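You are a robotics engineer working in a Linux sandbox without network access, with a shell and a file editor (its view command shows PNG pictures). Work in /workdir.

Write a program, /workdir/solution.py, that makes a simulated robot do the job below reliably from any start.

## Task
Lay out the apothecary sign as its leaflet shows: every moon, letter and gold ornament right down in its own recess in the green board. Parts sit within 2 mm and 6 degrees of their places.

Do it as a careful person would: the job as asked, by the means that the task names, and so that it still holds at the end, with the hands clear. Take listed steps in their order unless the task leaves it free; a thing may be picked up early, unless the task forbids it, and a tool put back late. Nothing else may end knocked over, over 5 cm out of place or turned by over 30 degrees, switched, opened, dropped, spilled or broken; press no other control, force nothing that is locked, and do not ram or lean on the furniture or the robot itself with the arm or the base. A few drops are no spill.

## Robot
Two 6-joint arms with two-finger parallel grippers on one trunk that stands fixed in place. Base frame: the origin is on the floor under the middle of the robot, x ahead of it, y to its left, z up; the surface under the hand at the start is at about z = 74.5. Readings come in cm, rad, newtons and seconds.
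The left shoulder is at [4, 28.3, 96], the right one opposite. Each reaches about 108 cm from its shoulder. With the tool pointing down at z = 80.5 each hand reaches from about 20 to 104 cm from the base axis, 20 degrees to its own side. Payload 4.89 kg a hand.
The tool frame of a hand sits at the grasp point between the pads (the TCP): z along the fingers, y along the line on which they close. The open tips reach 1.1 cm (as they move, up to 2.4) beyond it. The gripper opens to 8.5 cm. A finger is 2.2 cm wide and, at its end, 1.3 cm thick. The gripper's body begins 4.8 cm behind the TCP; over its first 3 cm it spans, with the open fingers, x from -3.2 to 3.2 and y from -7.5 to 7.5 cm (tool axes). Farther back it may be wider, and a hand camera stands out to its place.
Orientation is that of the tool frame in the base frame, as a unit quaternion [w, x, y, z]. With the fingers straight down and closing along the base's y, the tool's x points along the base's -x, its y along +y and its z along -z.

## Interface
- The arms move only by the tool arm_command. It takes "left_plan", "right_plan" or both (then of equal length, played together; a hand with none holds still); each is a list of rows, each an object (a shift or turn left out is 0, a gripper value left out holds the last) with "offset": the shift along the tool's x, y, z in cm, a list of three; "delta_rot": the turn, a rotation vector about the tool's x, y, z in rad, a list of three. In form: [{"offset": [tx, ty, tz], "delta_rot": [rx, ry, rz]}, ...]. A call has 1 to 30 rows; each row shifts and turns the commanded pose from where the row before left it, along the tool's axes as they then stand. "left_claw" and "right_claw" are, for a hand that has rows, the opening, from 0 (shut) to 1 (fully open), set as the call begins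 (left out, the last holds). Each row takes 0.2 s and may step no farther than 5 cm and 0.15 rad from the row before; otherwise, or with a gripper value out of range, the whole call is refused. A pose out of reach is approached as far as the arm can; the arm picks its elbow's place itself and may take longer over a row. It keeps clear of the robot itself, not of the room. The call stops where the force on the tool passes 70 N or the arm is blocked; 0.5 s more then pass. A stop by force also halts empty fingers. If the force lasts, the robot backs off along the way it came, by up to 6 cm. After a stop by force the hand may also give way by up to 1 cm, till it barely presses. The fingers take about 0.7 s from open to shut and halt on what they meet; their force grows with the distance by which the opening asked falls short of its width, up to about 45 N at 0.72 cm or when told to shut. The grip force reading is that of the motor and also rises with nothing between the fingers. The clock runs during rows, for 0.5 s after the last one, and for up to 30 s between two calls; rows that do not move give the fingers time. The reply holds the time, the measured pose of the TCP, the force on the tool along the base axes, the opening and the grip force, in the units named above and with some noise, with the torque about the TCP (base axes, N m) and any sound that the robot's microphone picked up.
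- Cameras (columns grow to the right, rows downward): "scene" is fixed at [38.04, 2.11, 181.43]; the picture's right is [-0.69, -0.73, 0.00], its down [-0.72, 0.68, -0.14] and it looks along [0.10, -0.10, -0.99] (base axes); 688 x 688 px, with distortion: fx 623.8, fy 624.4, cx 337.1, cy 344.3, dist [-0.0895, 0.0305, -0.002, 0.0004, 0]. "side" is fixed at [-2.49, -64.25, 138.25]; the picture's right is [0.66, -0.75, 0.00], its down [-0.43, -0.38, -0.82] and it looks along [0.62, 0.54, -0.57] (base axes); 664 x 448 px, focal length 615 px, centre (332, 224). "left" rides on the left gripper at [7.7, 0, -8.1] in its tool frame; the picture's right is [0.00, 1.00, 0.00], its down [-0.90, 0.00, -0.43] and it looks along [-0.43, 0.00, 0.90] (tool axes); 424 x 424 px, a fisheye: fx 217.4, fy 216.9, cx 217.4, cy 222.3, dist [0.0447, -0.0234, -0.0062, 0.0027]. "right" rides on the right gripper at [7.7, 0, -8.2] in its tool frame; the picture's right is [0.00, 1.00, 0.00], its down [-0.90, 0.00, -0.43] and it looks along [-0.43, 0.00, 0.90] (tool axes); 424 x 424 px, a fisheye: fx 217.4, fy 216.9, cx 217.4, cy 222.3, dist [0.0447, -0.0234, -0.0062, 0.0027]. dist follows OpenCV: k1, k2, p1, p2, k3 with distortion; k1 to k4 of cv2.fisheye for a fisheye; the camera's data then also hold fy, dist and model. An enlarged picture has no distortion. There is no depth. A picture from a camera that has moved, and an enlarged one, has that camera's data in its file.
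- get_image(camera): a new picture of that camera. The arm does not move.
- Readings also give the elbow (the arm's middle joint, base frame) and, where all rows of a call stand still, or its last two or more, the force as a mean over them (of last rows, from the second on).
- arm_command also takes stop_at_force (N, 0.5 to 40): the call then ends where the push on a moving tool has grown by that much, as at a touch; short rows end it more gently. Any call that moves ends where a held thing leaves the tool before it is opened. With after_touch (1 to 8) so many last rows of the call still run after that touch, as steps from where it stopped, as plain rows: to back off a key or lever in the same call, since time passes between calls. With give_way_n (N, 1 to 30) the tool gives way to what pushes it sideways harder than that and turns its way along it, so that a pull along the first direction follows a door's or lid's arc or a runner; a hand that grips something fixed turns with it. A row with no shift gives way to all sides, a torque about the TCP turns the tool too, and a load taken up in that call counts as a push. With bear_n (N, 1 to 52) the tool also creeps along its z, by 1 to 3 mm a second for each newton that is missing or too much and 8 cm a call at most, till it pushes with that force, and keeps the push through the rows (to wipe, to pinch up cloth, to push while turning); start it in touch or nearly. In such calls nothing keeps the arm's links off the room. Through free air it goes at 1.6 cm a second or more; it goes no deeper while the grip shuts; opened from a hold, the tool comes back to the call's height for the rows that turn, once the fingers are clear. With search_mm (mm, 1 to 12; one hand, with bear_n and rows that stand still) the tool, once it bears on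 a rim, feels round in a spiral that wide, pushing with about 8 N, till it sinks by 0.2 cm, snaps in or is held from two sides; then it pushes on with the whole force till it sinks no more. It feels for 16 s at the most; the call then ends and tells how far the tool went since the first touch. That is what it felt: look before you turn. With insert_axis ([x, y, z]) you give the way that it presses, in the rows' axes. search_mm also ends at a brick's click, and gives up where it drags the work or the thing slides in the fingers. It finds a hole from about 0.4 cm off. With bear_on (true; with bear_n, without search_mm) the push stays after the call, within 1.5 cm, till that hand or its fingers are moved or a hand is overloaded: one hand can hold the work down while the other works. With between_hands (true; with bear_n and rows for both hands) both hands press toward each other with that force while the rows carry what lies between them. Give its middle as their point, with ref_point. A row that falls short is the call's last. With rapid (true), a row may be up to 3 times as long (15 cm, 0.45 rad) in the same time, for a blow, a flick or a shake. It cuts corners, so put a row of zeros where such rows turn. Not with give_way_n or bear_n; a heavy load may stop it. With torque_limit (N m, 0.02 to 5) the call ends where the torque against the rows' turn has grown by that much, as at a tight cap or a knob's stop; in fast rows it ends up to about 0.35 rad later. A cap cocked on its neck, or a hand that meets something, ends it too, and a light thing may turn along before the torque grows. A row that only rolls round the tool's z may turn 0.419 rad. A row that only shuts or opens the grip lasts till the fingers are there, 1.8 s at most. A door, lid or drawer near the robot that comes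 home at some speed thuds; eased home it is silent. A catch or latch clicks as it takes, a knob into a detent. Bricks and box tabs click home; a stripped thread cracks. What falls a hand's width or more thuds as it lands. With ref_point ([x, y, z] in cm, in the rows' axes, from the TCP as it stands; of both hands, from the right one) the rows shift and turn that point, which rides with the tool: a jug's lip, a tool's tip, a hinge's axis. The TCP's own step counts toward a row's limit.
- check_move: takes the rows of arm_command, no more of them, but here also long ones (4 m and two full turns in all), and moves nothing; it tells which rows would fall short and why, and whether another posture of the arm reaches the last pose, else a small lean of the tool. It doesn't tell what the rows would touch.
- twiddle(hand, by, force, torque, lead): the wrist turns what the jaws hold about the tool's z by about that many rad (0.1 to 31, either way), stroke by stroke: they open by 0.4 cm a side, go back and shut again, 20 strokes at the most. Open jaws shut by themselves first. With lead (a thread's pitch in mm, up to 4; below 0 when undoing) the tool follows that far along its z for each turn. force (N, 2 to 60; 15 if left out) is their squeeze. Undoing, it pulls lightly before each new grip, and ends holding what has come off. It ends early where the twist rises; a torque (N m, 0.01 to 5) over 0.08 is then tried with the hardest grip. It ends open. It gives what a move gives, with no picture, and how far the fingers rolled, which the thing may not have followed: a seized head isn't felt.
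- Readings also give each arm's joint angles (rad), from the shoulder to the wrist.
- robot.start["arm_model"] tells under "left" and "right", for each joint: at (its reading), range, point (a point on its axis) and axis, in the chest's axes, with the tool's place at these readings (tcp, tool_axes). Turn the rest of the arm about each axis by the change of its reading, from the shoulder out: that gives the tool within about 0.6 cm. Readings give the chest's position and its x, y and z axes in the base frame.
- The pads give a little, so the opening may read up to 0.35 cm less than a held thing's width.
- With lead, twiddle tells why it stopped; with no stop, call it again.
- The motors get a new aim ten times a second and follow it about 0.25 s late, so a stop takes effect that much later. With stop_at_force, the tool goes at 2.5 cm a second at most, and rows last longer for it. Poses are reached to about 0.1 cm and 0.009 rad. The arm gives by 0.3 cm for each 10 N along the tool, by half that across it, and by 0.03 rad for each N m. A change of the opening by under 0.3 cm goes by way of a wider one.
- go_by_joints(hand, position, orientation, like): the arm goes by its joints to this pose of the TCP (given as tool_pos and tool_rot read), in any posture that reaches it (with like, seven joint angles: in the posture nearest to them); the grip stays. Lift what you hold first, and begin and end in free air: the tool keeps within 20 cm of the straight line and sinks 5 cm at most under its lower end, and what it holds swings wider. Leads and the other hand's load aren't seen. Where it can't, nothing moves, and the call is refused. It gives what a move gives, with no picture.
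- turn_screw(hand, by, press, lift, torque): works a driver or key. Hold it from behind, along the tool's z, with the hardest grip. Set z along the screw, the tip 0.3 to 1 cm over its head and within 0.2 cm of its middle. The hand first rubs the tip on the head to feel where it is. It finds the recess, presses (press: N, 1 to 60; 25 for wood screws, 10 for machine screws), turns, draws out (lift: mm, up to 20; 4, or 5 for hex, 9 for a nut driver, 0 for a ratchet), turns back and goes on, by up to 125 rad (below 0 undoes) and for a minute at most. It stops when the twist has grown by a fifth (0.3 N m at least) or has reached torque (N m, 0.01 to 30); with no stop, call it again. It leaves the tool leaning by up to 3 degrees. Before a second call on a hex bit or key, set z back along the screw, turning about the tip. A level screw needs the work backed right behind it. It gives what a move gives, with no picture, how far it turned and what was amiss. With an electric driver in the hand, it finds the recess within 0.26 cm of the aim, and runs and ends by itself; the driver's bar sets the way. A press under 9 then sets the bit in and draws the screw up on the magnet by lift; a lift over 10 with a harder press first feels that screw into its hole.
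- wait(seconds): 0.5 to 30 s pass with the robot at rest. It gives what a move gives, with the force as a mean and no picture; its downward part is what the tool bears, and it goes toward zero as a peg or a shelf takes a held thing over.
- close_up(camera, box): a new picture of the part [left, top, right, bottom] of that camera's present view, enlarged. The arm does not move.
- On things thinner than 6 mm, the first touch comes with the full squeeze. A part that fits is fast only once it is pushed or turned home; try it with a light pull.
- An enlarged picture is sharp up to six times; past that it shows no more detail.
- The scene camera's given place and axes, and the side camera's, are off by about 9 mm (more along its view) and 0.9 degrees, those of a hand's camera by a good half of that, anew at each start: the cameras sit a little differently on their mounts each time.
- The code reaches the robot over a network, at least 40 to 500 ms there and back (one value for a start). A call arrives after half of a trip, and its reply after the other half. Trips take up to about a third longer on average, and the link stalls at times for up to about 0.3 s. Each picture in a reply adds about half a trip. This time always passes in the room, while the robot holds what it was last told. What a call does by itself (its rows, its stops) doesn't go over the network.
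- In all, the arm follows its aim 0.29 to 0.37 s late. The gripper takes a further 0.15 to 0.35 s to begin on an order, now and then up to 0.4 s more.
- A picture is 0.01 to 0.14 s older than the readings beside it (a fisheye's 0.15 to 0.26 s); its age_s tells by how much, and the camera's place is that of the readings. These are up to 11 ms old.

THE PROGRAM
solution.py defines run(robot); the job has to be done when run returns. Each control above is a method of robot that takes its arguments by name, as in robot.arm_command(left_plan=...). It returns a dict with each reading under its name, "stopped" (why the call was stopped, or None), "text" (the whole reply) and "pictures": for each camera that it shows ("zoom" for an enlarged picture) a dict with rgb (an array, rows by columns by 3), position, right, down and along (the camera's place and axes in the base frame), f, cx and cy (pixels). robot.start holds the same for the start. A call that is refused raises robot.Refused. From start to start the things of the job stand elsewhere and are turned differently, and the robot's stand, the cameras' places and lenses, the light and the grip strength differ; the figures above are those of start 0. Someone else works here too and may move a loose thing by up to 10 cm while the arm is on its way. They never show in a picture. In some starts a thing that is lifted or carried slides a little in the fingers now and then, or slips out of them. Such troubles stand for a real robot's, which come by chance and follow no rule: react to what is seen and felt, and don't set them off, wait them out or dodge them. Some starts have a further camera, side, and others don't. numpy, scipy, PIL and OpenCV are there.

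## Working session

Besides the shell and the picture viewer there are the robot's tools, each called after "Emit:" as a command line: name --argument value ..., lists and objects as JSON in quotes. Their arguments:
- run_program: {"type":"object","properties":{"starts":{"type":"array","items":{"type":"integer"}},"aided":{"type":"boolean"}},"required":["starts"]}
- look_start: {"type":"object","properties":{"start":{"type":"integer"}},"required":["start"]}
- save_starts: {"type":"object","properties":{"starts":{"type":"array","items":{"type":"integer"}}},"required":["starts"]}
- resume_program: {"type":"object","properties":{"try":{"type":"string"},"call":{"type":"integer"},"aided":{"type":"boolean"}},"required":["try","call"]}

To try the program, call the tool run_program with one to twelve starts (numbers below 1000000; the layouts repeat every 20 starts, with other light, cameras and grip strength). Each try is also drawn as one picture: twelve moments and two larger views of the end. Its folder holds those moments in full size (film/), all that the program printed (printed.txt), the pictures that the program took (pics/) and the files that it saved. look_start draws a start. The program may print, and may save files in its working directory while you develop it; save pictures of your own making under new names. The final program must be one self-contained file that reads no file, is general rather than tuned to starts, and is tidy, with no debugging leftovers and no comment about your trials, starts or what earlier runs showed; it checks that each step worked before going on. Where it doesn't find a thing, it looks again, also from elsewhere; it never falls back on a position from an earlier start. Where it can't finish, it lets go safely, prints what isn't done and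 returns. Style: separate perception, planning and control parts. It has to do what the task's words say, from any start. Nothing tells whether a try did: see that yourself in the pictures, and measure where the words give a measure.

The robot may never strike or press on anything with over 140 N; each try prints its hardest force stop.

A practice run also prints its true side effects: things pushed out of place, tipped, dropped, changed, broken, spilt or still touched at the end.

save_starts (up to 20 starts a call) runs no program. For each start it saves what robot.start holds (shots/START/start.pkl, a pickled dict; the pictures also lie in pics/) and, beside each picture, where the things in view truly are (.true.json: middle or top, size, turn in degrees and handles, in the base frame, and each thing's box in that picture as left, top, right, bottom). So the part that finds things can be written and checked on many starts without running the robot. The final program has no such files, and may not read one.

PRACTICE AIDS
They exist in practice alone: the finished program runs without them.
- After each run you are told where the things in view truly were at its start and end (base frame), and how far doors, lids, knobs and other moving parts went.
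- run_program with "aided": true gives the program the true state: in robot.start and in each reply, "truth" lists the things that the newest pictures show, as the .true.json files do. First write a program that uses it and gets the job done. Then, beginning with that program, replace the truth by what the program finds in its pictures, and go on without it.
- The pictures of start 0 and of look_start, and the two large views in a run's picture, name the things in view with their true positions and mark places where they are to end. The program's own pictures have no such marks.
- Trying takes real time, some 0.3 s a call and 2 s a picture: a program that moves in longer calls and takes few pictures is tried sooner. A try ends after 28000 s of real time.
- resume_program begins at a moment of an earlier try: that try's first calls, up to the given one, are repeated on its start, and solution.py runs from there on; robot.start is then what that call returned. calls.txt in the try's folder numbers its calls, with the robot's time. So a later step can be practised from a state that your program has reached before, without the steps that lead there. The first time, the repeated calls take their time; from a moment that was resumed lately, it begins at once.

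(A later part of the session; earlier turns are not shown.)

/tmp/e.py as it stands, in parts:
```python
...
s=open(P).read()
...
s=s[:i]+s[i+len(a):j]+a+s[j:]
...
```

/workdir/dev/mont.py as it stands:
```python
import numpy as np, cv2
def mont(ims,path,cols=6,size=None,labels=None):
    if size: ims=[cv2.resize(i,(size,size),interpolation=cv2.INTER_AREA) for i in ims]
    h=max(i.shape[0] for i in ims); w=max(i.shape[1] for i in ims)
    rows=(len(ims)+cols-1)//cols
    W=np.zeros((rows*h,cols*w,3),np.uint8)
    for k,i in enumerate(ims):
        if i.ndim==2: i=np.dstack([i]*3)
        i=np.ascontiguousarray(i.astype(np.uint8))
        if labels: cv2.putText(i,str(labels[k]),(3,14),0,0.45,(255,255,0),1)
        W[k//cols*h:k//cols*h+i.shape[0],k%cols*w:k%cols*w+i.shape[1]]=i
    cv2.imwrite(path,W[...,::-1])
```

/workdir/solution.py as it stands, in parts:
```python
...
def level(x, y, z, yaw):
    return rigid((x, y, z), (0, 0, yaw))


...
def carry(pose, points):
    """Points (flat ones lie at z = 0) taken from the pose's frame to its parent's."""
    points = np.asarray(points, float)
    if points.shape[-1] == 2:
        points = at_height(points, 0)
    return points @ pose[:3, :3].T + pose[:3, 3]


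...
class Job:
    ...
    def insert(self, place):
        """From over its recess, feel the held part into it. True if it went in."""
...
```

```bash
cd /workdir && cat dev/ends.py; ls runs/038_start500 runs/038_start500/film; ls runs/038_start500/pics | tail -8; tail -12 runs/038_start500/calls.txt | cut -c1-250
```

```text
# last close-up of the whole sign of each run
from rl import *
import glob,os
from mont import mont
ims=[];lab=[]
for d in sorted(sum([glob.glob('runs/'+a) for a in sys.argv[2:]],[])):
    best=None
    for f in sorted(glob.glob(d+'/pics/*_zoom.json'),key=lambda f:int(os.path.basename(f).split('_')[0])):
        j=json.load(open(f))
        if j['position'][2]>150: best=f
    ims.append(cv2.imread(best[:-5]+'.png')[...,::-1]); lab.append(os.path.basename(d)+' '+os.path.basename(best)[:4])
mont(ims,'/tmp/m.png',min(len(ims),3),int(sys.argv[1]),lab)
runs/038_start500:
calls.txt
film
film.png
pics
printed.txt
solution.py

runs/038_start500/film:
00_0s.png
01_39s.png
02_91s.png
03_133s.png
04_188s.png
05_265s.png
06_421s.png
07_588s.png
08_728s.png
09_856s.png
10_1057s.png
11_1076s.png
521_zoom.json
521_zoom.png
523_zoom.json
523_zoom.png
525_scene.json
525_scene.png
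526_zoom.json
526_zoom.png
461 1049.3 s arm_command
462 1051.5 s arm_command
463 1057.2 s arm_command
464 1057.5 s get_image
465 1060.0 s close_up
466 1065.3 s arm_command
467 1065.6 s close_up
468 1067.6 s arm_command
469 1067.9 s close_up
470 1073.2 s arm_command
471 1073.5 s get_image
472 1075.9 s close_up
```

View /workdir/runs/038_start505/film.png

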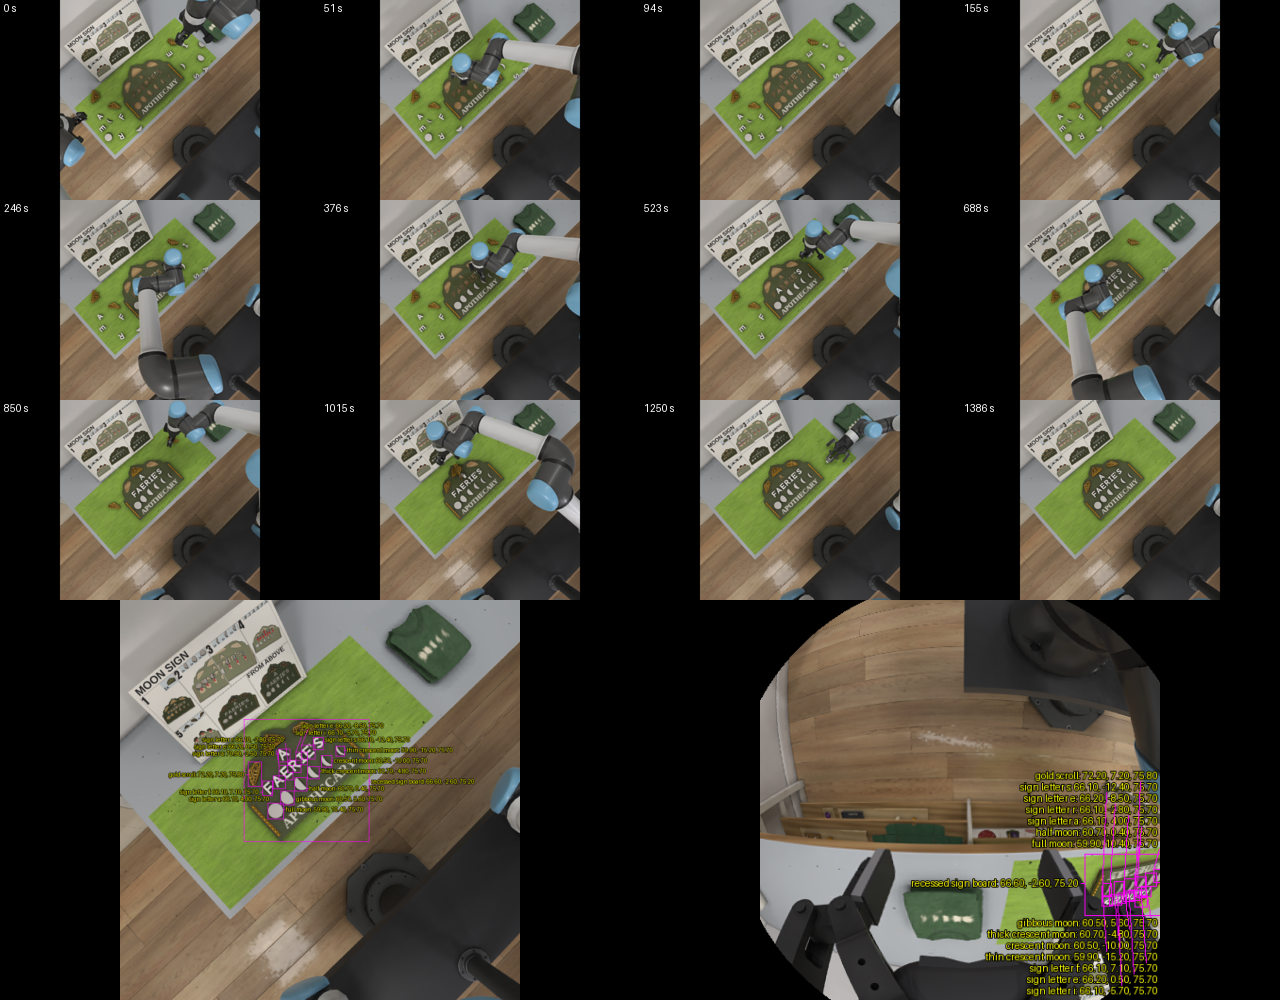

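```bash
cd /workdir && python3 dev/ends.py 430 '038_*' && python3 -c "
from PIL import Image; print(Image.open('/tmp/m.png').size)"
```

```text
(1290, 1720)
```

View /tmp/m.png

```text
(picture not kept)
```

```bash
cd /workdir && cat src/60_job.py
```

```text
# ======================================================================================
# The job
# ======================================================================================

TABLE_GUESS = 74.5
PARKING = {"left": level(28, 55, 100, 0), "right": level(28, -55, 100, 0)}
SQUEEZE = 0.85  # by which the opening asked falls short of a part's width
ATTEMPTS = 10  # at one seat in one round
# Turn, pitch, roll and height of the hand for the views that calibrate its camera.
CALIBRATION_VIEWS = [(0, 0, 0, 15), (1.9, 0, 0, 8), (0.7, 0.35, 0, 10), (0, -0.4, 0, 12),
                     (-0.7, 0, 0.3, 11), (-1.9, 0, 0, 8)]
# Where a hand that carries a part may stand to see its recess, from where it is over that.
RECESS_VIEWS = [(5.5, 0, 0), (4.5, 0, 1), (3.5, 0, 2), (2, 0, 3), (0, 0, 4)]
# Where, in the hand's frame, to feel for a recess when the rim gives no hint.
PROBES = 0.09 * np.array([(1, 0, 0), (-1, 0, 0), (0, 1, 0), (0, -1, 0), (0, 0, 0)])


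class Stuck(Exception):
    """The job cannot go on."""


@dataclass
class Hold:
    """A part between the fingers."""
    hand: Hand
    part: Part
    seat: Seat
    grasp: Grasp
    pose: np.ndarray  # of the part in the hand's frame

    @property
    def kept(self):
        return self.hand.opening > self.grasp.width - 0.5

    def body(self):
        """Points that span the part, in the hand's frame."""
        return carry(self.pose, 1.1 * self.part.shape.body)

    def hand_for(self, pose, z):
        """The hand's pose that puts the part over this pose with its underside at this height."""
        return levelled(pose, z) @ inverse(self.pose)


class Job:
    def __init__(self, robot):
        self.scene = Camera(robot, "scene")
        self.hands = {side: Hand(robot, side) for side in PARKING}
        self.table = Table(level(62, 0, TABLE_GUESS + BOARD_THICKNESS, -np.pi / 2))
        self.first_view = None  # of the scene, before anything was touched
        self.hold = None

    # ---- Getting about -----------------------------------------------------------------

    def go(self, hand, goal, opening=None):
        """Go to a pose round the leaflet, rising before anything else. If the arm falls short
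        with nothing in its way, it tries once more from an easier pose."""
        load = self.hold.part.shape.radius if self.hold and self.hold.hand is hand else 0
        z, width = min(goal[2, 3], self.table.height + LOOK_HEIGHT), max(hand.opening, opening or 0)

        def arrives():
            if not hand.rise(z):
                return False
            stops = route(self.table, hand.side, hand.aim, goal, width, load)
            return hand.move(*stops, pace=2.5 if load else 4.0, opening=opening)

        if arrives():
            return True
        if hand.stopped:
            return False
        hand.move(eased(hand.side, hand.aim, max(z, hand.aim[2, 3])), pace=1.5)
        return arrives()

    def park(self, but=None):
        for hand in self.hands.values():
            if hand is not but and apart(hand.aim, PARKING[hand.side]) > 2:
                self.go(hand, PARKING[hand.side])

    def travel(self, hand, goal, opening=FULL_OPENING):
        """Take an empty hand to a pose, with the other one out of the way."""
        self.park(but=hand)
        return self.go(hand, goal, opening)

    def nearer_hand(self, pose):
        return self.hands[nearer_side(pose)]

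    # ---- Finding the board and the leaflet, and calibrating the cameras ------------------

    def sight_board(self):
        """Find the board roughly, with the scene camera or else with a hand's."""
        table = self.table
        self.park()
        middle = level(60, 0, table.board[2, 3], 0)
        whole = self.scene.whole()
        board = find_board(whole, middle, 45, table.empty)
        leaflet = find_leaflet(whole, table.height)
        table.leaflet = table.leaflet if leaflet is None else leaflet
        for hand in self.hands.values():
            if board is None:
                self.travel(hand, level(52, 0, 108, 0), opening=1)
                board = find_board(hand.look_past(middle[:3, 3], 35), middle, 45, table.empty)
        if board is None:
            raise Stuck("the board is not to be seen")
        table.board = levelled(board, middle[2, 3])

    def calibrate_hand(self, hand):
        """Find how a hand's camera sits and tints; gives the board's pose as it sees that."""
        for tolerance in (0.06, 0.08, 0.12):
            board, views, poses = self.table.board, [], []
            for turn, pitch, roll, height in CALIBRATION_VIEWS:
                pose = level(*board[:2, 3], board[2, 3] + height, bearing(hand.side, board) + turn)
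                self.travel(hand, pose @ rigid(turn=(roll, pitch, 0)), opening=1)
                views.append(hand.look_past(board[:3, 3], height / 2 + 9))
                poses.append(hand.pose)
            hand.learn_mount(poses, views)
            seen = find_board(views[0], board, 28, self.table.empty)
            if seen is not None:
                gains = colour_gains(views[0], seen)
                for view in views:
                    view.rgb *= gains
                error, board, worst = calibrate(views, seen, self.table.empty)
                if worst < tolerance:
                    hand.camera.error, hand.camera.gains = error, gains
                    return board
            self.sight_board()
        raise Stuck(f"the {hand.side} hand's camera cannot be calibrated")

    def calibrate_cameras(self):
        table = self.table
        boards = [self.calibrate_hand(hand) for hand in self.hands.values()]
        table.board = levelled(boards[-1], np.mean([board[2, 3] for board in boards]))
        for hand, board in zip(self.hands.values(), boards):  # make both agree on its height
            camera = raised(hand.mount @ hand.camera.error, table.board[2, 3] - board[2, 3])
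            hand.camera.error = inverse(hand.mount) @ camera
        self.park()
        view = self.scene.close_up(table.board[:3, 3], 22)
        seen = find_board(view, table.board, 24, table.empty)
        if seen is not None and apart(seen, table.board) < 4:
            seen = align([view], seen, BoardEdges(table.empty), FREE, 0.4).pose
            self.scene.error = inverse(view.reported) @ table.board @ inverse(seen) @ view.pose
            self.scene.gains = colour_gains(view, seen)
        self.first_view = self.scene.whole()

    # ---- Finding the parts -------------------------------------------------------------

    def survey(self):
        """Find the board, the leaflet and the parts on the table with the scene camera."""
        table, found = self.table, []
        self.sight_board()
        for x, y in product((45, 79), (-45, -15, 15, 45)):
            view = self.scene.close_up(np.array([x, y, table.height + 1]), 26)
            found += find_parts(view, level(x, y, table.height, 0), 17)
        table.loose = [part for part in table.loose if not table.lies_flat(part)]
        table.loose = sort_out([*table.loose, *filter(table.lies_flat, found)],
                               [seat.shape for seat in table.empty])
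        known = [part.outline() for part in table.loose] + [carry(table.board, BOARD_OUTLINE)]
        known += [] if table.extent is None else [at_height(table.extent, 0)]
        table.extent = hull_of(np.concatenate(known)[:, :2])

    def measure(self, hand, part):
        """Update the height and tilt of a part that is about where it is thought to be, by close
        views from where the hand is and from a step aside. True if it is there."""
        table, spot, radius = self.table, part.pose[:3, 3] + [0, 0, 1], part.shape.radius + 2
        first = hand.look(spot, radius)
        steps = [(8, 0, 0), (3, 8, 0), (3, -8, 0), (-3, 8, 0), (-7, 0, 0)]
        poses = [hand.aim @ rigid(step) for step in steps]
        self.travel(hand, first_clear(table, hand.side, poses, FULL_OPENING))
        sunk = table.on_board(part) and part.pose[2, 3] < table.board[2, 3] - RECESS_DEPTH / 2
        seen = triangulate([first, hand.look(spot, radius)],
                           part.shape.sunk if sunk else part.shape, part.pose, 0.5)
        if seen.likeness > 0.62:
            part.adopt(seen)
        return seen.likeness > 0.62

    def examine(self, part, spot):
        """Look from all round for a part in any posture at a spot. True if it is there."""
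        table, views = self.table, []
        spot = level(*spot[:2], table.height + 1.3 + table.over_board(spot[None])[0], 0)
        hand = self.nearer_hand(spot)
        for pose in ring_about(table, hand.side, spot):
            if self.travel(hand, pose):
                views.append(hand.look(spot[:3, 3], part.shape.radius + 4))
        seen = table.recognise(part, views, spot[:3, 3]) if len(views) > 1 else []
        if seen:
            part.adopt(seen[0])
        return bool(seen)

    def search(self, part):
        """Look for a part that has come to lie on other things or has tumbled over, at the
        spots that the scene camera suggests. True if it is found; its pose is then new."""
        table = self.table
        self.park()
        around = level(*part.pose[:2, 3], table.board[2, 3] + 0.3, 0)
        found = find_parts(self.scene.close_up(around[:3, 3], 22), around, 14, [part.shape])
        twins = [other for other in table.parts if other.shape is part.shape and other is not part]
        found = [seen for seen in found if all(apart(seen.pose, twin.pose) > 1 for twin in twins)]
        spots = [seen.pose[:3, 3] for seen in sort_out(found, [part.shape])]
        whole = self.scene.whole()
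        for other in table.parts:
            if other is not part:
                whole.ignore(carry(other.pose, other.shape.body * [1.1, 1.1, 1]))
        changes = find_changes(whole, self.first_view, around, part.shape.gold)
        changes = [spot for spot in changes if distance_to(table.extent, spot[:2]) < 15]
        spots += sorted(changes, key=lambda spot: np.linalg.norm(spot - around[:3, 3]))[:4]
        return any(self.examine(part, spot) for spot in spots)

    def scan(self, hand, pose, around, half):
        """Look from a pose at a square of the table; gives the parts that lie flat there."""
        table = self.table
        self.travel(hand, pose)
        view = hand.look(np.r_[around[:2, 3], table.height + 1], half + 3)
        return table.note(find_parts(view, level(*around[:2, 3], table.height, 0), half))

    def locate(self, hand, part, near_view):
        """Look for a part where it should be, then ever more widely; forget it if it is gone."""
        table = self.table
        if table.lies_flat(part):
            found = part in self.scan(hand, near_view, part.pose, 5)
        else:
            self.travel(hand, near_view)
            found = self.measure(hand, part) or self.examine(part, part.pose[:3, 3])
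        if not found:
            far_view = vantage(table, hand.side, part.pose, SEARCH_HEIGHT)
            found = part in self.scan(hand, far_view, part.pose, 14) or self.search(part)
        if not found:
            table.loose.remove(part)
        return found

    def sweep_table(self, shape):
        """Search the whole table with the hand cameras till a part of this shape is known."""
        table = self.table
        for y, x in product((0, 24, 48, -24, -48), (52, 74)):
            around = level(x, y, table.height, 0)
            hand = self.nearer_hand(around)
            seen = self.scan(hand, vantage(table, hand.side, around, SEARCH_HEIGHT), around, 14)
            if any(part.shape is shape for part in seen):
                return
        if self.search(part := Part(shape, table.board)):
            table.loose.append(part)

    def part_for(self, seat):
        """A loose part for this seat: one that lies on the board, else the nearest."""
        table = self.table
        for search in (lambda: None, self.survey, lambda: self.sweep_table(seat.shape)):
            search()
            parts = [part for part in table.loose if part.shape is seat.shape]
            if parts:
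                return min(parts, key=lambda part: (not table.on_board(part),
                                                    apart(part.pose, table.board @ seat.pose)))
        return None

    # ---- Handling a part ---------------------------------------------------------------

    def touch(self, hand, part):
        """Set the shut fingertips lightly on a part; gives how much higher it is than thought."""
        table = self.table
        top = part.body()[:, 2].max() + tip_depth(0)
        middle = carry(part.pose, [0, 0, part.shape.height / 2])
        poses = [level(*middle[:2], top, yaw_of(hand.aim) + turn) for turn in (0, 1.6, -1.6, 3.1)]
        pose = first_clear(table, hand.side, poses, 0)
        if not (self.travel(hand, lifted_to(pose, max(table.height + LOOK_HEIGHT, top + 3)), 0)
                and hand.move(raised(pose, 0.8), pace=2)):
            return np.inf
        hand.lower(top - 0.15 - 0.7 * part.shape.radius * np.sin(tilt_of(part.pose)), 6, pace=0.12)
        return hand.pose[2, 3] - top

    def drag(self, hand, part):
        """Slide a part that cannot be grasped into more room, under the fingertips."""
        if self.touch(hand, part) < 1:
            shift = plan_drag(self.table, part)
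            hand.wipe(shift, 4)
            part.pose = rigid(shift) @ part.pose
        hand.rise(self.table.height + LOOK_HEIGHT)

    def pick(self, part, seat, plan):
        """Close the fingers on a part. True if they hold it."""
        hand, grasp = self.hands[plan.side], plan.grasp
        pose = part.pose @ grasp.pose
        above = pose @ rigid((0, 0, 1.5 + 2 * tilt_of(pose)))
        self.table.note_fingers(pose, plan.opening)
        if (self.travel(hand, lifted_to(above, self.table.height + LOOK_HEIGHT), plan.opening)
                and hand.move(above, pace=2) and hand.advance(pose, 4, pace=0.25)):
            hand.grip(grasp.width - SQUEEZE)
            held = inverse(hand.pose) @ part.pose
            held = rigid((0, -(held @ grasp.pose)[1, 3], 0)) @ held  # the pads centre it
            if abs(hand.opening - grasp.width) < 0.45:
                self.hold = Hold(hand, part, seat, grasp, part.shape.face_up(held))
                return True
            hand.grip(max(plan.opening, hand.opening + RELEASE_GAP))
        hand.retreat(hand.aim @ rigid((0, 0, 2.5)), self.table.height + LOOK_HEIGHT)
        return False

    def let_go(self, gap):
        """Open and rise, leaving the part where the hand was."""
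        hold, self.hold = self.hold, None
        hand = hold.hand
        hand.grip(max(hand.opening, hold.grasp.width) + gap)
        hold.part.pose = levelled(hand.pose @ hold.pose, self.table.height)
        self.table.note_fingers(hand.pose, hand.opening)
        hand.retreat(drawn_out(hand.aim), self.table.height + LOOK_HEIGHT)

    def convey(self, goal):
        """Lift the held part and take the hand to a pose. False if the part is lost."""
        hold = self.hold
        hand, start = hold.hand, hold.hand.pose
        for _ in range(2):
            if hold.kept and not self.go(hand, goal):
                hand.grip(hold.grasp.width - SQUEEZE)
            else:
                break
        if hold.kept:
            return True
        self.let_go(RELEASE_GAP)
        back = (start - hand.pose)[:3, 3] * [1, 1, 0]  # a loss is noticed some way further on
        hold.part.pose = rigid(back * 8 / max(np.linalg.norm(back), 8)) @ hold.part.pose
        return False

    def put_down(self, goal=None):
        """Set the held part on the open table, by this pose of the hand or where there is room."""
        table, hold = self.table, self.hold
        hand = hold.hand
        if goal is None:
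            goal = free_spot(table, hold.part, hold.seat, hand.side, hold.pose, hold.grasp)
        if goal is None:
            goal = raised(hold.part.pose @ inverse(hold.pose), -0.3)
        hanging = hand.pose[2, 3] - carry(hand.pose, hold.body())[:, 2].min()
        z = max(goal[2, 3], table.height + hanging) + CARRY_HEIGHT + 1.5 * tilt_of(goal)
        if self.convey(lifted_to(goal, z)):
            hand.lower(goal[2, 3], 3, pace=0.2)
            self.let_go(SET_DOWN_GAP)

    def sight_recess(self, seat):
        """Measure the board afresh, close by this seat. False if it is no longer there."""
        table, hold = self.table, self.hold
        view = hold.hand.look_past((table.board @ seat.pose)[:3, 3], 6, hold.body())
        fit = max((align([view], table.board, BoardEdges(table.empty), LEVEL, reach)
                   for reach in (0.25, 0.6)), key=lambda fit: fit.quality)
        as_expected = apart(fit.pose @ seat.pose, table.board @ seat.pose) < 0.2
        if fit.quality < (0.5 if as_expected else 0.68):
            return False
        table.board = fit.pose
        return True

    def check_hold(self):
        """Measure how the part lies in the hand. False if it has slid too far to trust that."""
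        hold = self.hold
        hand, shape = hold.hand, hold.part.shape
        view = hand.look((hand.pose @ hold.pose)[:3, 3] + [0, 0, 0.8], shape.radius + 1)
        expected = hand.pose_in(view) @ hold.pose
        seen = track(hold.part, view, expected)
        if seen is None:
            return False
        slide = inverse(expected) @ seen
        slide = slide if shape.period else rigid(slide[:3, 3])
        hold.pose = hold.pose @ slide
        return apart(slide, np.eye(4)) < 0.2 and abs(yaw_of(slide)) < 0.1

    def insert(self, place):
        """From over its recess, feel the held part into it. True if it went in."""
        table, hold = self.table, self.hold
        hand, nudge = hold.hand, np.zeros(3)

        def sinks(rim, depth):
            free = hand.lower(rim - depth, 12, pace=0.08) and hand.force[2] < 2
            return hand.pose[2, 3] < rim - (0.05 if free else 0.3)

        for probe in PROBES:
            if not (self.check_hold() and hold.kept):
                break
            entry = rigid(nudge) @ hold.hand_for(table.board @ place, table.board[2, 3])
            if not hand.move(lifted_to(entry, hand.aim[2, 3]), raised(entry, 0.25), pace=0.5,
                             stop_at_force=6):
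                break
            if sinks(entry[2, 3], 0.2) and sinks(entry[2, 3], hold.grasp.depth):
                return hold.kept
            push = hand.force * [1, 1, 0]
            strength = np.linalg.norm(push)
            nudge = nudge + 0.06 * push / strength if strength > 0.7 else entry[:3, :3] @ probe
            hand.rise(entry[2, 3] + 0.5)
        return False

    def deliver(self, place):
        """Take the held part to its seat. True if it was let go in the recess."""
        table, hold = self.table, self.hold
        seat = hold.seat
        source = raised(hold.hand.pose, -0.3) if table.lies_flat(hold.part) else None
        hover = hold.hand_for(table.board @ place, table.height + CARRY_HEIGHT)
        sights = [hover @ rigid(offset) for offset in RECESS_VIEWS]
        if not self.convey(first_clear(table, hold.hand.side, sights, hold.grasp.width,
                                       seat.shape.radius)):
            return False
        if not self.sight_recess(seat):
            self.put_down(source)
            self.survey()
            return False
        if not self.convey(hold.hand_for(table.board @ place, table.height + CARRY_HEIGHT)):
            return False
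        if not self.insert(place):
            self.put_down()
            return False
        self.let_go(RELEASE_GAP)
        hold.part.pose = table.board @ place
        return True

    # ---- The whole ---------------------------------------------------------------------

    def accept(self, hand, seat, part):
        """Count the seat as filled if this part, as just measured, is down in it. Where the
        pictures leave a doubt, as they do with gold, the fingers feel how high it stands."""
        table = self.table
        protrusion = table.protrusion(seat, part)
        down = protrusion < 0.22 and not part.shape.gold
        if not down and protrusion < np.inf:
            down = self.touch(hand, Part(seat.shape, table.board @ seat.pose)) < 0.11
            hand.rise(table.height + LOOK_HEIGHT)
        if down:
            table.loose.remove(part)
            table.filled.append(seat)
        return down

    def attempt(self, seat, part, tried):
        """One go at getting a part into its seat, or else to where it is easier to take."""
        table = self.table
        plan = plan_transfer(table, part, seat, tried) if table.lies_flat(part) else None
        hand = self.hands[plan.side] if plan else self.nearer_hand(part.pose)
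        views = [vantage(table, hand.side, part.pose, LOOK_HEIGHT)]
        if plan:
            views.insert(0, levelled(part.pose @ plan.grasp.pose, table.height + LOOK_HEIGHT))
        found = self.locate(hand, part, first_clear(table, hand.side, views, FULL_OPENING))
        if not found or self.accept(hand, seat, part):
            return
        lies_level = table.support(part) is not None
        part.pose = table.stance(part)
        plan = plan_transfer(table, part, seat, tried)
        if plan is None:
            return self.drag(hand, part)
        hand = self.hands[plan.side]
        if not self.pick(part, seat, plan):
            tried.append(plan.grasp)
            if len(tried) % 2 == 0:
                self.drag(hand, part)
        elif plan.place is None or not lies_level:
            self.put_down()
            tried += [plan.grasp] * (not lies_level)
        elif not (self.deliver(plan.place) and self.measure(hand, part)
                  and self.accept(hand, seat, part)):
            tried.append(plan.grasp)

    def fill(self, seat):
        """Get a part into this seat, trying afresh after each mishap."""
        tried = []
        for _ in range(ATTEMPTS):
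            part = None if seat in self.table.filled else self.part_for(seat)
            if part is None:
                return
            self.attempt(seat, part, tried)

    def review(self):
        """Look over the sign with the hands away; a seat in doubt counts as empty again."""
        table = self.table
        self.sight_board()
        view = self.scene.close_up(table.board[:3, 3], 19)
        table.board = align([view], table.board, BoardEdges(table.empty, True), LEVEL, 0.6).pose
        for seat in list(table.filled):
            pose = table.board @ seat.pose
            seen = inspect(view, seat.shape.sunk, pose, 0.3)
            if seat in table.brushed or seen.likeness < 0.45 or apart(seen.pose, pose) > 0.3:
                table.filled.remove(seat)
                table.loose.append(Part(seat.shape, pose))
        table.brushed.clear()

    def do(self):
        self.sight_board()
        self.calibrate_cameras()
        self.survey()
        for rounds_left in (2, 1, 0):
            for seat in self.table.empty:
                self.fill(seat)
            if rounds_left:
                self.review()
            if not self.table.empty:
                return

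    def withdraw(self):
        """Set down anything that is still held, and take the hands away."""
        if self.hold:
            self.put_down()
        self.park()


def run(robot):
    job = Job(robot)
    for stage in (job.do, job.withdraw):
        try:
            stage()
        except Exception as trouble:  # whatever it is, the hands still have to come away
            print(f"Stopped: {trouble!r}")
    for seat in job.table.empty:
        print(f"Not done: the {seat.shape.name} is not in its recess.")
    if not job.table.empty:
        print("The sign is laid out.")
```

```bash
cd /workdir && for d in runs/038_*; do echo $d $(awk '{ $1="";$2="";$3=""; print}' $d/calls.txt | sort | uniq -c | tr '\n' ';'); done; cmp solution.py runs/038_start500/solution.py && echo identical; cat runs/038_start505/pics/300_*.json 2>/dev/null | head -c 900; echo; cat dev/brief.sh; cat dev/debug.py | head -80; ls dev
```

```text
runs/038_start500 342 arm_command; 123 close_up; 5 get_image; 2 wait;
runs/038_start501 307 arm_command; 115 close_up; 5 get_image;
runs/038_start502 331 arm_command; 120 close_up; 5 get_image; 1 wait;
runs/038_start503 361 arm_command; 136 close_up; 6 get_image;
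runs/038_start505 461 arm_command; 178 close_up; 7 get_image; 8 wait;
runs/038_start506 318 arm_command; 117 close_up; 5 get_image;
runs/038_start509 298 arm_command; 110 close_up; 4 get_image;
runs/038_start510 327 arm_command; 121 close_up; 5 get_image; 3 wait;
runs/038_start511 354 arm_command; 122 close_up; 4 get_image; 3 wait;
runs/038_start515 341 arm_command; 119 close_up; 5 get_image; 4 wait;
runs/038_start516 314 arm_command; 118 close_up; 5 get_image;
runs/038_start517 421 arm_command; 148 close_up; 5 get_image; 3 wait;
identical
{"position": [62.06, -24.16, 92.78], "right": [0.0784, 0.9969, -0.0033], "down": [0.8998, -0.0694, 0.4307], "along": [0.4291, -0.0368, -0.9025], "f": 447.6, "cx": 206.3, "cy": 259.7, "age_s": 0.189}
python3 dev/odd.py "$1" | grep -v 'GRIP z\|  lower\|  touch -\?0\.[0-9]\|  board (\|  measure \|  tumbled\|  pale\|  changes\|free_spot\|PUT DOWN\|NOT SEATED\|MEASURE FAILED\|  LOST\|^cpu\|laid out\|review.*\[\] \|  hold ' | awk '/PLAN/&&!/ASIDE/{next} /EXAMINE True/{next} {print}' | sed 's/stopped in row.*the held thing left the tool[^(]*/slip /' | cut -c1-170


# ---------------- development logging ----------------
import time as _time, traceback as _tb
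np.set_printoptions(suppress=True, precision=2, linewidth=200)
_LIMIT=1100
def _p(T): return 'None' if T is None else '(%.2f %.2f %.2f y%.1f t%.1f)'%(*T[:3,3],np.degrees(yaw_of(T)),np.degrees(tilt_of(T)))
def _v(a,k=1): return '['+' '.join('%.1f'%(x*k) for x in a)+']'
_n=[0]
def _log(*a): print('[%d]'%_n[0],*a)
def _wrap(owner,name,after,before=None):
    f=owner[name] if isinstance(owner,dict) else getattr(owner,name)
    def g(*a,**k):
        if before: before(*a,**k)
        r=f(*a,**k)
        try: after(r,*a,**k)
        except Exception as e: print('logfail',name,repr(e))
        return r
    if isinstance(owner,dict): owner[name]=g
    else: setattr(owner,name,g)
_G=globals(); _S={}
_wrap(_G,'calibrate',lambda r,*a:_log('calib',r[0][:3,3].round(3),(turn_of(r[0])*57.3).round(2),_p(r[1]),round(r[2],3)))
_wrap(Job,'calibrate_cameras',lambda r,j:[_log('CAM',k,c.error.round(6).tolist(),m.round(6).tolist()) for k,c,m in [(s,h.camera,h.mount) for s,h in j.hands.items()]+[('scene',j.scene,np.eye(4))]])
_wrap(_G,'colour_gains',lambda r,*a:_log('gains',r))
_wrap(Hand,'learn_mount',lambda r,h,*a:_log('mount',h.mount[:3,3],h.bias))
_wrap(_G,'find_leaflet',lambda r,*a:_log('leaflet',_p(r)))
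_wrap(_G,'find_board',lambda r,*a:_log('find_board',_p(r),'q%.2f'%_S['fit'][0].quality))
_wrap(_G,'free_spot',lambda r,*a:_log('  free_spot',_p(r)))
def _plan(j,p,s,r): _log('PLAN',p.shape.name,_p(p.pose),'%s g%s w%.2f o%.2f m%.2f s%.2f %s'%(r.side,_p(r.grasp.pose),r.grasp.width,r.opening,r.grasp.merit,r.score,('ASIDE' if r.grasp.up else 'ROLL ASIDE') if r.place is None else ''))
_wrap(Job,'drag',lambda r,j,h,p:_log('DRAG',p.shape.name,_p(_S['dr']),'->',_p(p.pose)),lambda j,h,p:_S.update(dr=p.pose))
_wrap(Job,'touch',lambda r,j,h,p:_log('  touch %.1f'%(r*10),_v(h.force)))
_wrap(Hand,'wipe',lambda r,h,*a:_log('  wipe',_p(h.pose),_v(h.force)))
_wrap(_G,'minimize',lambda r,*a,**k:_S.update(part=Part(None,None,-r.fun)))
_wrap(Job,'survey',lambda r,j:_log('SURVEY',len(j.table.loose),[(p.shape.name[-6:],round(p.likeness,2)) for p in j.table.loose if p.likeness<0.8]))
_wrap(Job,'check_hold',lambda r,j:_log('  hold' if r else '  SLID hold',_p(j.hold.pose),'l%.2f'%_S['part'].likeness,'d',_v(j.hold.pose[:2,3]-_S['h'][:2,3],10),'%.1f'%np.degrees(wrap(yaw_of(j.hold.pose)-yaw_of(_S['h']))),'w',j.hold.hand.opening,j.hold.hand.reading('gripper_force')),lambda j:_S.update(h=j.hold.pose.copy()))
_wrap(Job,'pick',lambda r,j,p,s,pl:r or _log('  PICK FAILED w',j.hands[pl.side].opening),_plan)
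_wrap(Job,'convey',lambda r,j,*a:r or _log('  LOST'))
_wrap(Job,'locate',lambda r,j,h,p,v:(r and apart(p.pose,_S['lp'])<.6) or _log('  LOCATE',r,h.side,p.shape.name,_p(_S['lp']),'->',_p(p.pose)),lambda j,h,p,v:_S.update(lp=p.pose))
_wrap(_G,'find_tumbled',lambda r,v,s,spot:_log('  tumbled',s.name,len(v),spot,*['%s %.2f'%(_p(x.pose),x.likeness) for x in sorted(r,key=lambda x:-x.likeness)[:3]]))
_wrap(_G,'find_pale',lambda r,v,s,*a:_log('  pale',*['%s %.2f'%(_p(x.pose),x.likeness) for x in sorted(r,key=lambda x:-x.likeness)[:2]]))
_wrap(Job,'examine',lambda r,j,p,s:_log('  EXAMINE',r,j.nearer_hand(rigid(s)).side,p.shape.name,s,_p(p.pose)),lambda *a:_S.update(tri=[]))
_wrap(_G,'find_changes',lambda r,*a:_log('  changes',*[_v(x[:2]) for x in r]))
_wrap(Job,'measure',lambda r,j,h,p:_log('  measure' if r else '  MEASURE FAILED',h.side,p.shape.name,_p(p.pose),'d',_v((p.pose-_S['m'])[:3,3],10),'l',*['%.2f'%l for l in sorted(_S['tri'])[-2:]]),lambda j,h,p:_S.update(m=p.pose.copy(),tri=[]))
_wrap(_G,'triangulate',lambda r,*a,**k:_S['tri'].append(r.likeness))
_wrap(Job,'put_down',lambda r,j,*a:_log('  PUT DOWN'))
_wrap(Job,'insert',lambda r,*a:r or _log('  INSERT FAILED'))
_wrap(Job,'accept',lambda r,j,h,s,p:(r or j.table.on_board(p)) and _log('  seated' if r else '  NOT SEATED'))
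_wrap(Job,'review',lambda r,j:_log('review',_p(j.table.board),[s.shape.name for s in j.table.empty],' '.join('%.2f/%.1f'%x for x in _S['rev'][-17:])),lambda j:_S.update(rev=[]))
_wrap(_G,'inspect',lambda r,v,s,g,*a,**k:(_S.update(part=r),_S.setdefault('rev',[]).append((r.likeness,10*apart(r.pose,g)))))
_wrap(_G,'align',lambda r,*a:_S.update(fit=(r,a[1]) if not(a[4]==0.6 and _S.get('pa') is a[0][0] and _S['fit'][0].quality>=r.quality) else _S['fit'],pa=a[0][0] if a[4]==0.25 else None))
_wrap(Job,'sight_recess',lambda r,j,s:_log('  board' if r else '  BOARD GONE',_p(_S['fit'][0].pose),'q%.2f n%d'%(_S['fit'][0].quality,len(_S['fit'][0].points)),'d',_v((_S['fit'][0].pose@s.pose-_S['fit'][1]@s.pose)[:2,3],10)))
_wrap(Hand,'advance',lambda r,h,g,force,pace:(force>6 or (not r and force==4)) and _log('  lower' if r else '  TOUCH',force,_v((h.pose-h.aim)[:2,3],10),'short %.1f'%((h.pose-g)[2,3]*10),_v(h.force)))
_wrap(Hand,'command',lambda r,h,*a,**k:r or 'as much as was asked' in h.reply['stopped'] or _S.update(stop=h.reply['stopped']) or _log('  STOP',h.reply['stopped'][:62],'w',h.opening,_p(h.pose)))
_wrap(Hand,'move',lambda r,h,*s,**k:r or 'left the tool' in _S.pop('stop','') or _log('  MOVE MISSED',_p(s[-1]),_p(h.pose)))
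_wrap(Hand,'grip',lambda r,h,o:max(abs(h.pose[2,3]-_S['gz']),abs(h.pose[2,3]-h.aim[2,3])/2)>0.07 and _log('  GRIP z-aim %.1f -> %.1f'%((_S['gz']-h.aim[2,3])*10,(h.pose[2,3]-h.aim[2,3])*10),'w',h.opening,_v(h.force)),lambda h,o:_S.update(gz=h.pose[2,3]))
class _Over(BaseException): pass
class _Counted:
    def __init__(s,r): s._r=r
    def __getattr__(s,k):
        v=getattr(s._r,k)
        if k in('arm_command','close_up','get_image','wait','check_move'):
            def g(**a):
                _n[0]+=1
                if _n[0]>_LIMIT: raise _Over()
                r=v(**a); _S['truth']=r.get('truth') or _S.get('truth'); return r
            return g
        return v
_wrap(_G,'eased',lambda r,*a:_log('  EASED',_p(r)))
_jdo=[None]
_run=run
def run(robot):
    t=_time.process_time(); d=Job.do
    def do(j):
        try: d(j)
        except Exception: print(_tb.format_exc()[-1200:]); raise
    Job.do=do
    try: _run(_Counted(robot))
    except _Over: print('OVER')
    except Exception: print(_tb.format_exc()[-1200:])
    print('cpu',round(_time.process_time()-t)); print('\n'.join(['.'*2100]))
board1.py
board2.py
board3.py
brief.sh
build.sh
cal0.pkl
cal1.pkl
cam.py
debug.py
drop.py
ed.py
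ends.py
expA.py
expB.py
film.py
flip.py
gather.py
gs.py
io_.py
lib0.py
lit.py
mk.sh
mkdrop.sh
mkres.py
mkresume.py
mktumble.sh
mont.py
odd.py
p1.py
parts1.py
parts2.py
poses5.pkl
r1.py
res19.py
resume_head.py
rl.py
samples.py
shapes.pkl
show.py
side.py
sights.pkl
sol.py
t1.py
t10.py
t11.py
t12.py
t13.py
t14.py
t15.py
t16.py
t17.py
t18.py
t19.py
t2.py
t20.py
t21.py
t22.py
t23.py
t24.py
t25.py
t26.py
t27.py
t28.py
t29.py
t3.py
t30.py
t31.py
t32.py
t33.py
t34.py
t35.py
t36.py
t37.py
t38.py
t39.py
t4.py
t40.py
t41.py
t42.py
t43.py
t44.py
t45.py
t46.py
t47.py
t48.py
t49.py
t5.py
t50.py
t51.py
t52.py
t53.py
t6.py
t7.py
t8.py
t9.py
thin.py
tumble.py
```

```bash
cd /workdir && grep -n -B8 -A4 "robot.wait" solution.py; for d in runs/036_* runs/037_*; do echo $d slips=$(grep -c "left the tool" $d/printed.txt) lost=$(grep -c "  LOST" $d/printed.txt) slid=$(grep -c "SLID" $d/printed.txt) insfail=$(grep -c "INSERT FAILED" $d/printed.txt) pickfail=$(grep -c "PICK FAILED" $d/printed.txt); done
cat > /tmp/res.py <<'E'
import numpy as np, sys
sys.path.insert(0,'/workdir')
import solution as s
T={
500:(61.2,-7.5,-90,"54.6,5.6,0 55.1,0.8,-89 55.3,-4.5,-91 55.2,-9.7,-90 55.0,-14.8,-90 54.4,-20.0,-91 60.7,-0.9,-90 60.8,2.2,-90 65.5,-7.4,-90 60.7,-4.3,-90 60.8,-7.7,-90 60.8,-10.6,90 60.7,-13.4,-90 60.7,-17.2,-90 66.8,2.4,-91"),
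501:(64.9,-2.4,-91,"58.5,10.7,0 58.9,5.8,-92 59.1,0.6,-91 58.8,-4.5,-91 58.5,-9.8,-91 57.9,-14.9,-92 64.5,4.1,-93 64.6,7.3,-91 69.1,-2.5,-91 64.4,0.7,-92 64.4,-2.7,-91 64.3,-5.5,89 64.3,-8.3,-91 64.2,-12.2,-91 70.5,7.3,-92"),
502:(67.2,-7.6,-91,"60.7,5.5,0 61.1,0.6,-92 61.3,-4.5,-92 61.1,-9.7,-91 60.8,-14.9,-90 60.1,-20.0,-92 66.7,-1.0,-90 66.8,2.1,-91 71.4,-7.7,-91 66.7,-4.5,-90 66.6,-7.9,-91 66.6,-10.7,89 66.6,-13.4,-91 66.5,-17.4,-91 72.8,2.1,-91"),
503:(56.2,-2.5,-90,"49.5,10.5,0 50.0,5.8,-91 50.3,0.6,-90 50.2,-4.7,-90 50.0,-9.8,-90 49.4,-15.0,-90 55.6,4.1,-90 55.7,7.3,-90 60.4,-2.5,-91 55.7,0.7,-90 55.7,-2.7,-90 55.7,-5.6,-90 55.6,-8.4,-90 55.7,-12.3,-89 61.7,7.4,-90"),
505:(66.6,-2.6,-90,"59.9,10.4,0 60.5,5.6,-90 60.7,0.4,-90 60.7,-4.8,-89 60.5,-10.0,-91 59.9,-15.2,-90 66.1,4.0,-90 66.1,7.1,-89 70.9,-2.5,-90 66.2,0.5,-90 66.1,-2.8,-91 66.1,-5.7,-90 66.2,-8.5,-90 66.1,-12.4,-90 72.2,7.2,-90"),
506:(50.3,4.8,-91,"43.8,17.8,0 44.3,13.1,-92 44.4,7.8,-92 44.4,2.6,-91 43.9,-2.5,-91 43.4,-7.7,-92 49.9,11.3,-90 49.9,14.4,-91 54.6,4.7,-90 49.8,7.9,-90 49.8,4.6,-91 49.8,1.6,89 49.8,-1.1,-90 49.7,-5.1,-91 56.0,14.6,-91"),
509:(69.0,2.7,-90,"62.3,15.7,0 62.8,10.9,-91 63.1,5.7,-90 63.1,0.5,-90 62.9,-4.7,-90 62.3,-9.9,-91 68.5,9.3,-89 68.5,12.4,-90 73.4,2.8,-89 68.4,5.9,-90 68.6,2.5,-90 68.5,-0.3,90 68.5,-3.2,-90 68.5,-7.1,-89 74.5,12.6,-90"),
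510:(61.2,7.5,-90,"54.5,20.5,0 55.0,15.7,-92 55.3,10.5,-90 55.2,5.2,-90 55.0,0.1,-91 54.4,-5.0,-90 60.7,13.9,-90 60.8,17.2,-90 65.5,7.5,-89 60.7,10.6,-90 60.7,7.2,-90 60.7,4.4,90 60.8,1.6,-90 60.7,-2.3,-90 66.7,17.3,-90"),
511:(58.1,9.7,-92,"51.8,22.8,0 52.3,18.1,-93 52.3,12.8,-92 52.1,7.7,-92 51.7,2.4,-93 50.9,-2.7,-93 57.8,16.2,-91 57.9,19.5,-92 62.4,9.5,-92 57.8,12.8,-92 57.6,9.5,-92 57.5,6.5,-92 57.5,3.7,-92 57.3,-0.1,-92 63.9,19.3,-93"),
515:(51.2,7.5,-90,"44.5,20.4,0 45.0,15.7,-90 45.3,10.5,-92 45.1,5.3,-89 45.0,0.1,-92 44.4,-5.1,-92 50.7,13.9,-90 50.6,17.2,-90 55.5,7.5,-90 50.7,10.6,-90 50.7,7.2,-90 50.6,4.5,-90 50.6,1.5,-90 50.6,-2.3,-89 56.7,17.3,-91"),
516:(58.2,7.8,-87,"50.8,20.4,0 51.6,15.6,-88 52.2,10.5,-87 52.3,5.3,-88 52.3,0.1,-88 52.0,-5.1,-85 57.4,14.2,-87 57.2,17.4,-87 62.4,8.0,-87 57.5,10.9,-87 57.7,7.4,-87 57.9,4.6,-88 58.0,1.8,-87 58.2,-2.1,-87 63.2,17.8,-87"),
517:(63.7,6.8,-93,"57.6,20.0,0 57.9,15.3,-92 57.8,10.0,-93 57.6,4.9,-93 57.2,-0.3,-93 56.4,-5.5,-94 63.5,13.3,-93 63.6,16.5,-93 68.0,6.6,-92 63.4,9.9,-92 63.1,6.6,-93 63.0,3.8,87 62.9,0.9,-92 62.7,-3.0,-92 69.7,16.3,-93")}
seats=np.array([[q.x,q.y] for q in s.SEATS])
from scipy.optimize import least_squares
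for k,(x,y,a,t) in T.items():
    P=np.array([p.split(',') for p in t.split()],float)
    def res(d):
        W=s.carry(s.level(x,y,0,np.radians(a+d[0])),seats)[:,:2]
        i=np.linalg.norm(P[:,None,:2]-W,axis=2).argmin(1)
        return (P[:,:2]-W[i]),i
    d=least_squares(lambda d:res(d)[0].ravel(),[0.],bounds=(-.5,.5)).x
    r,i=res(d)
    ang=np.abs((P[1:,2]-a+90)%180-90)
    print(k,'distinct',len(set(i)),'max mm %.1f'%(10*np.linalg.norm(r,axis=1).max()),'max deg',ang.max())
E
OMP_NUM_THREADS=1 python3 /tmp/res.py; rm -rf __pycache__
```

```text
1597-    def follow(self, poses, opening=None, **options):
1598-        """Go through these poses. True if nothing stopped the hand; it is at rest either way."""
1599-        steps = [inverse(a @ FLIP) @ b @ FLIP for a, b in zip([self.aim] + poses, poses)]
1600-        rows = [{"offset": step[:3, 3].tolist(), "delta_rot": turn_of(step).tolist()}
1601-                for step in steps]
1602-        self.stopped = not all(self.command(rows[first:first + ROWS_PER_CALL], opening, **options)
1603-                               for first in range(0, len(rows), ROWS_PER_CALL))
1604-        if self.stopped:
1605:            self.reply = self.robot.wait(seconds=0.6)
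1606-        return not self.stopped
1607-
1608-    def move(self, *stops, pace=4.0, opening=None, **options):
1609-        """Go through free air, coming to rest at each stop. True if the hand got there."""
runs/036_start17 slips=0 lost=0 slid=0 insfail=0 pickfail=1
runs/036_start226 slips=0 lost=0 slid=0 insfail=0 pickfail=0
runs/036_start302 slips=0 lost=0 slid=1 insfail=1 pickfail=1
runs/036_start303 slips=3 lost=3 slid=0 insfail=0 pickfail=1
runs/036_start305 slips=0 lost=0 slid=0 insfail=0 pickfail=1
runs/036_start309 slips=1 lost=1 slid=1 insfail=1 pickfail=0
runs/036_start310 slips=0 lost=0 slid=0 insfail=0 pickfail=0
runs/036_start311 slips=0 lost=0 slid=1 insfail=1 pickfail=0
runs/036_start315 slips=0 lost=0 slid=0 insfail=0 pickfail=1
runs/036_start316 slips=0 lost=0 slid=0 insfail=0 pickfail=1
runs/037_start400 slips=0 lost=0 slid=1 insfail=2 pickfail=0
runs/037_start401 slips=0 lost=1 slid=0 insfail=0 pickfail=0
runs/037_start404 slips=0 lost=0 slid=2 insfail=2 pickfail=1
runs/037_start407 slips=0 lost=0 slid=0 insfail=0 pickfail=0
runs/037_start408 slips=1 lost=1 slid=0 insfail=1 pickfail=0
runs/037_start412 slips=0 lost=0 slid=0 insfail=0 pickfail=0
runs/037_start413 slips=1 lost=1 slid=0 insfail=1 pickfail=0
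runs/037_start414 slips=1 lost=1 slid=1 insfail=1 pickfail=1
runs/037_start418 slips=0 lost=0 slid=0 insfail=0 pickfail=0
runs/037_start419 slips=1 lost=2 slid=1 insfail=2 pickfail=0
runs/037_start427 slips=0 lost=0 slid=0 insfail=0 pickfail=0
runs/037_start434 slips=0 lost=0 slid=0 insfail=0 pickfail=0
500 distinct 15 max mm 1.7 max deg 1.0
501 distinct 15 max mm 1.2 max deg 2.0
502 distinct 15 max mm 1.6 max deg 1.0
503 distinct 15 max mm 1.7 max deg 1.0
505 distinct 15 max mm 1.3 max deg 1.0
506 distinct 15 max mm 1.2 max deg 1.0
509 distinct 15 max mm 1.5 max deg 1.0
510 distinct 15 max mm 1.1 max deg 2.0
511 distinct 15 max mm 1.3 max deg 1.0
515 distinct 15 max mm 1.6 max deg 2.0
516 distinct 15 max mm 1.2 max deg 2.0
517 distinct 15 max mm 1.3 max deg 1.0
```

```bash
cd /workdir && cat > /tmp/w.py <<'E'
import glob,os,sys,cv2,numpy as np
sys.path.insert(0,'dev')
from mont import mont
rows=[]
for d in sorted(glob.glob('runs/038_*')):
    calls=[l.split() for l in open(d+'/calls.txt') if l[0].isdigit()]
    pics=sorted(glob.glob(d+'/pics/*.png'),key=lambda f:int(os.path.basename(f).split('_')[0]))
    pics=[p for p in pics if int(os.path.basename(p).split('_')[0])>0]
    shots=[i for i,c in enumerate(calls) if c[-1] in('close_up','get_image')]
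    print(d,len(pics),len(shots))
    for i,c in enumerate(calls):
        if c[-1]=='wait':
            k=np.searchsorted(shots,i)
            print('  ',c[0],c[1],''.join(x[-1][0] for x in calls[max(0,i-10):i+14]))
            rows.append((d[-3:]+' '+c[1],[pics[j] for j in (k-1,k,k+1)]))
for n,part in enumerate((rows[:12],rows[12:])):
    ims=[cv2.imread(p)[...,::-1] for _,ps in part for p in ps]
    lab=[l+' '+t for l,_ in part for t in('before','after','next')]
    mont(ims,'/tmp/w%d.png'%n,6,240,lab)
E
python3 /tmp/w.py
```

```text
runs/038_start500 128 128
   152 366.4 cacaaaaaaawaaacaaaaaacaa
   407 924.3 aaaacacaaawaaacaaaaaaaca
runs/038_start501 120 120
runs/038_start502 125 125
   417 959.1 aaaacacaaawaaacaaaaaaaca
runs/038_start503 142 142
runs/038_start505 185 185
   207 418.1 aacaaaaaaawaaaacacacacac
   234 466.8 cacaaaaaaawaaacaaaaaacac
   456 903.8 aaacaaaaaawaaaacacacacac
   511 1049.2 caacacaaaawaaaawaaaaacac
   516 1061.3 caaaawaaaawaaaaacacacaca
   545 1135.7 acaaaaaaaawaaacaaaaaacac
   597 1251.7 cacaaaaaaawaaacacacgacaa
   628 1331.8 acaaaaaaaawaaaacaaaaaaca
runs/038_start506 122 122
runs/038_start509 114 114
runs/038_start510 126 126
   77 180.2 aaaaacacaawaaaacaaaaaaca
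   283 642.1 aaaaaacacawaaawaaacaaaaa
   287 652.8 aacacawaaawaaacaaaaaacac
runs/038_start511 126 126
   60 123.5 aaaacaaaaawaaaaacaaaaaac
   121 241.0 aaaaacacaawaaacaaaaaacac
   385 750.2 aaacaaaaaawaaacaaaaaacac
runs/038_start515 124 124
   67 159.7 aaaaaaaaaawaaacaaaaaacac
   181 400.2 aacaaaaaaawaaacaaaaaacac
   350 755.2 aacaaaaaaawaaacaaaaaacac
   382 830.0 aacaaaaaaawaaacaaaaaaaca
runs/038_start516 123 123
runs/038_start517 153 153
   182 404.5 aaacaaaaaawaaacaaaaaaaaa
   505 1106.8 aaaacaaaaawaaaacaaaaaaac
   543 1193.5 aaacaaaaaawaaacaaaaaacaa
```

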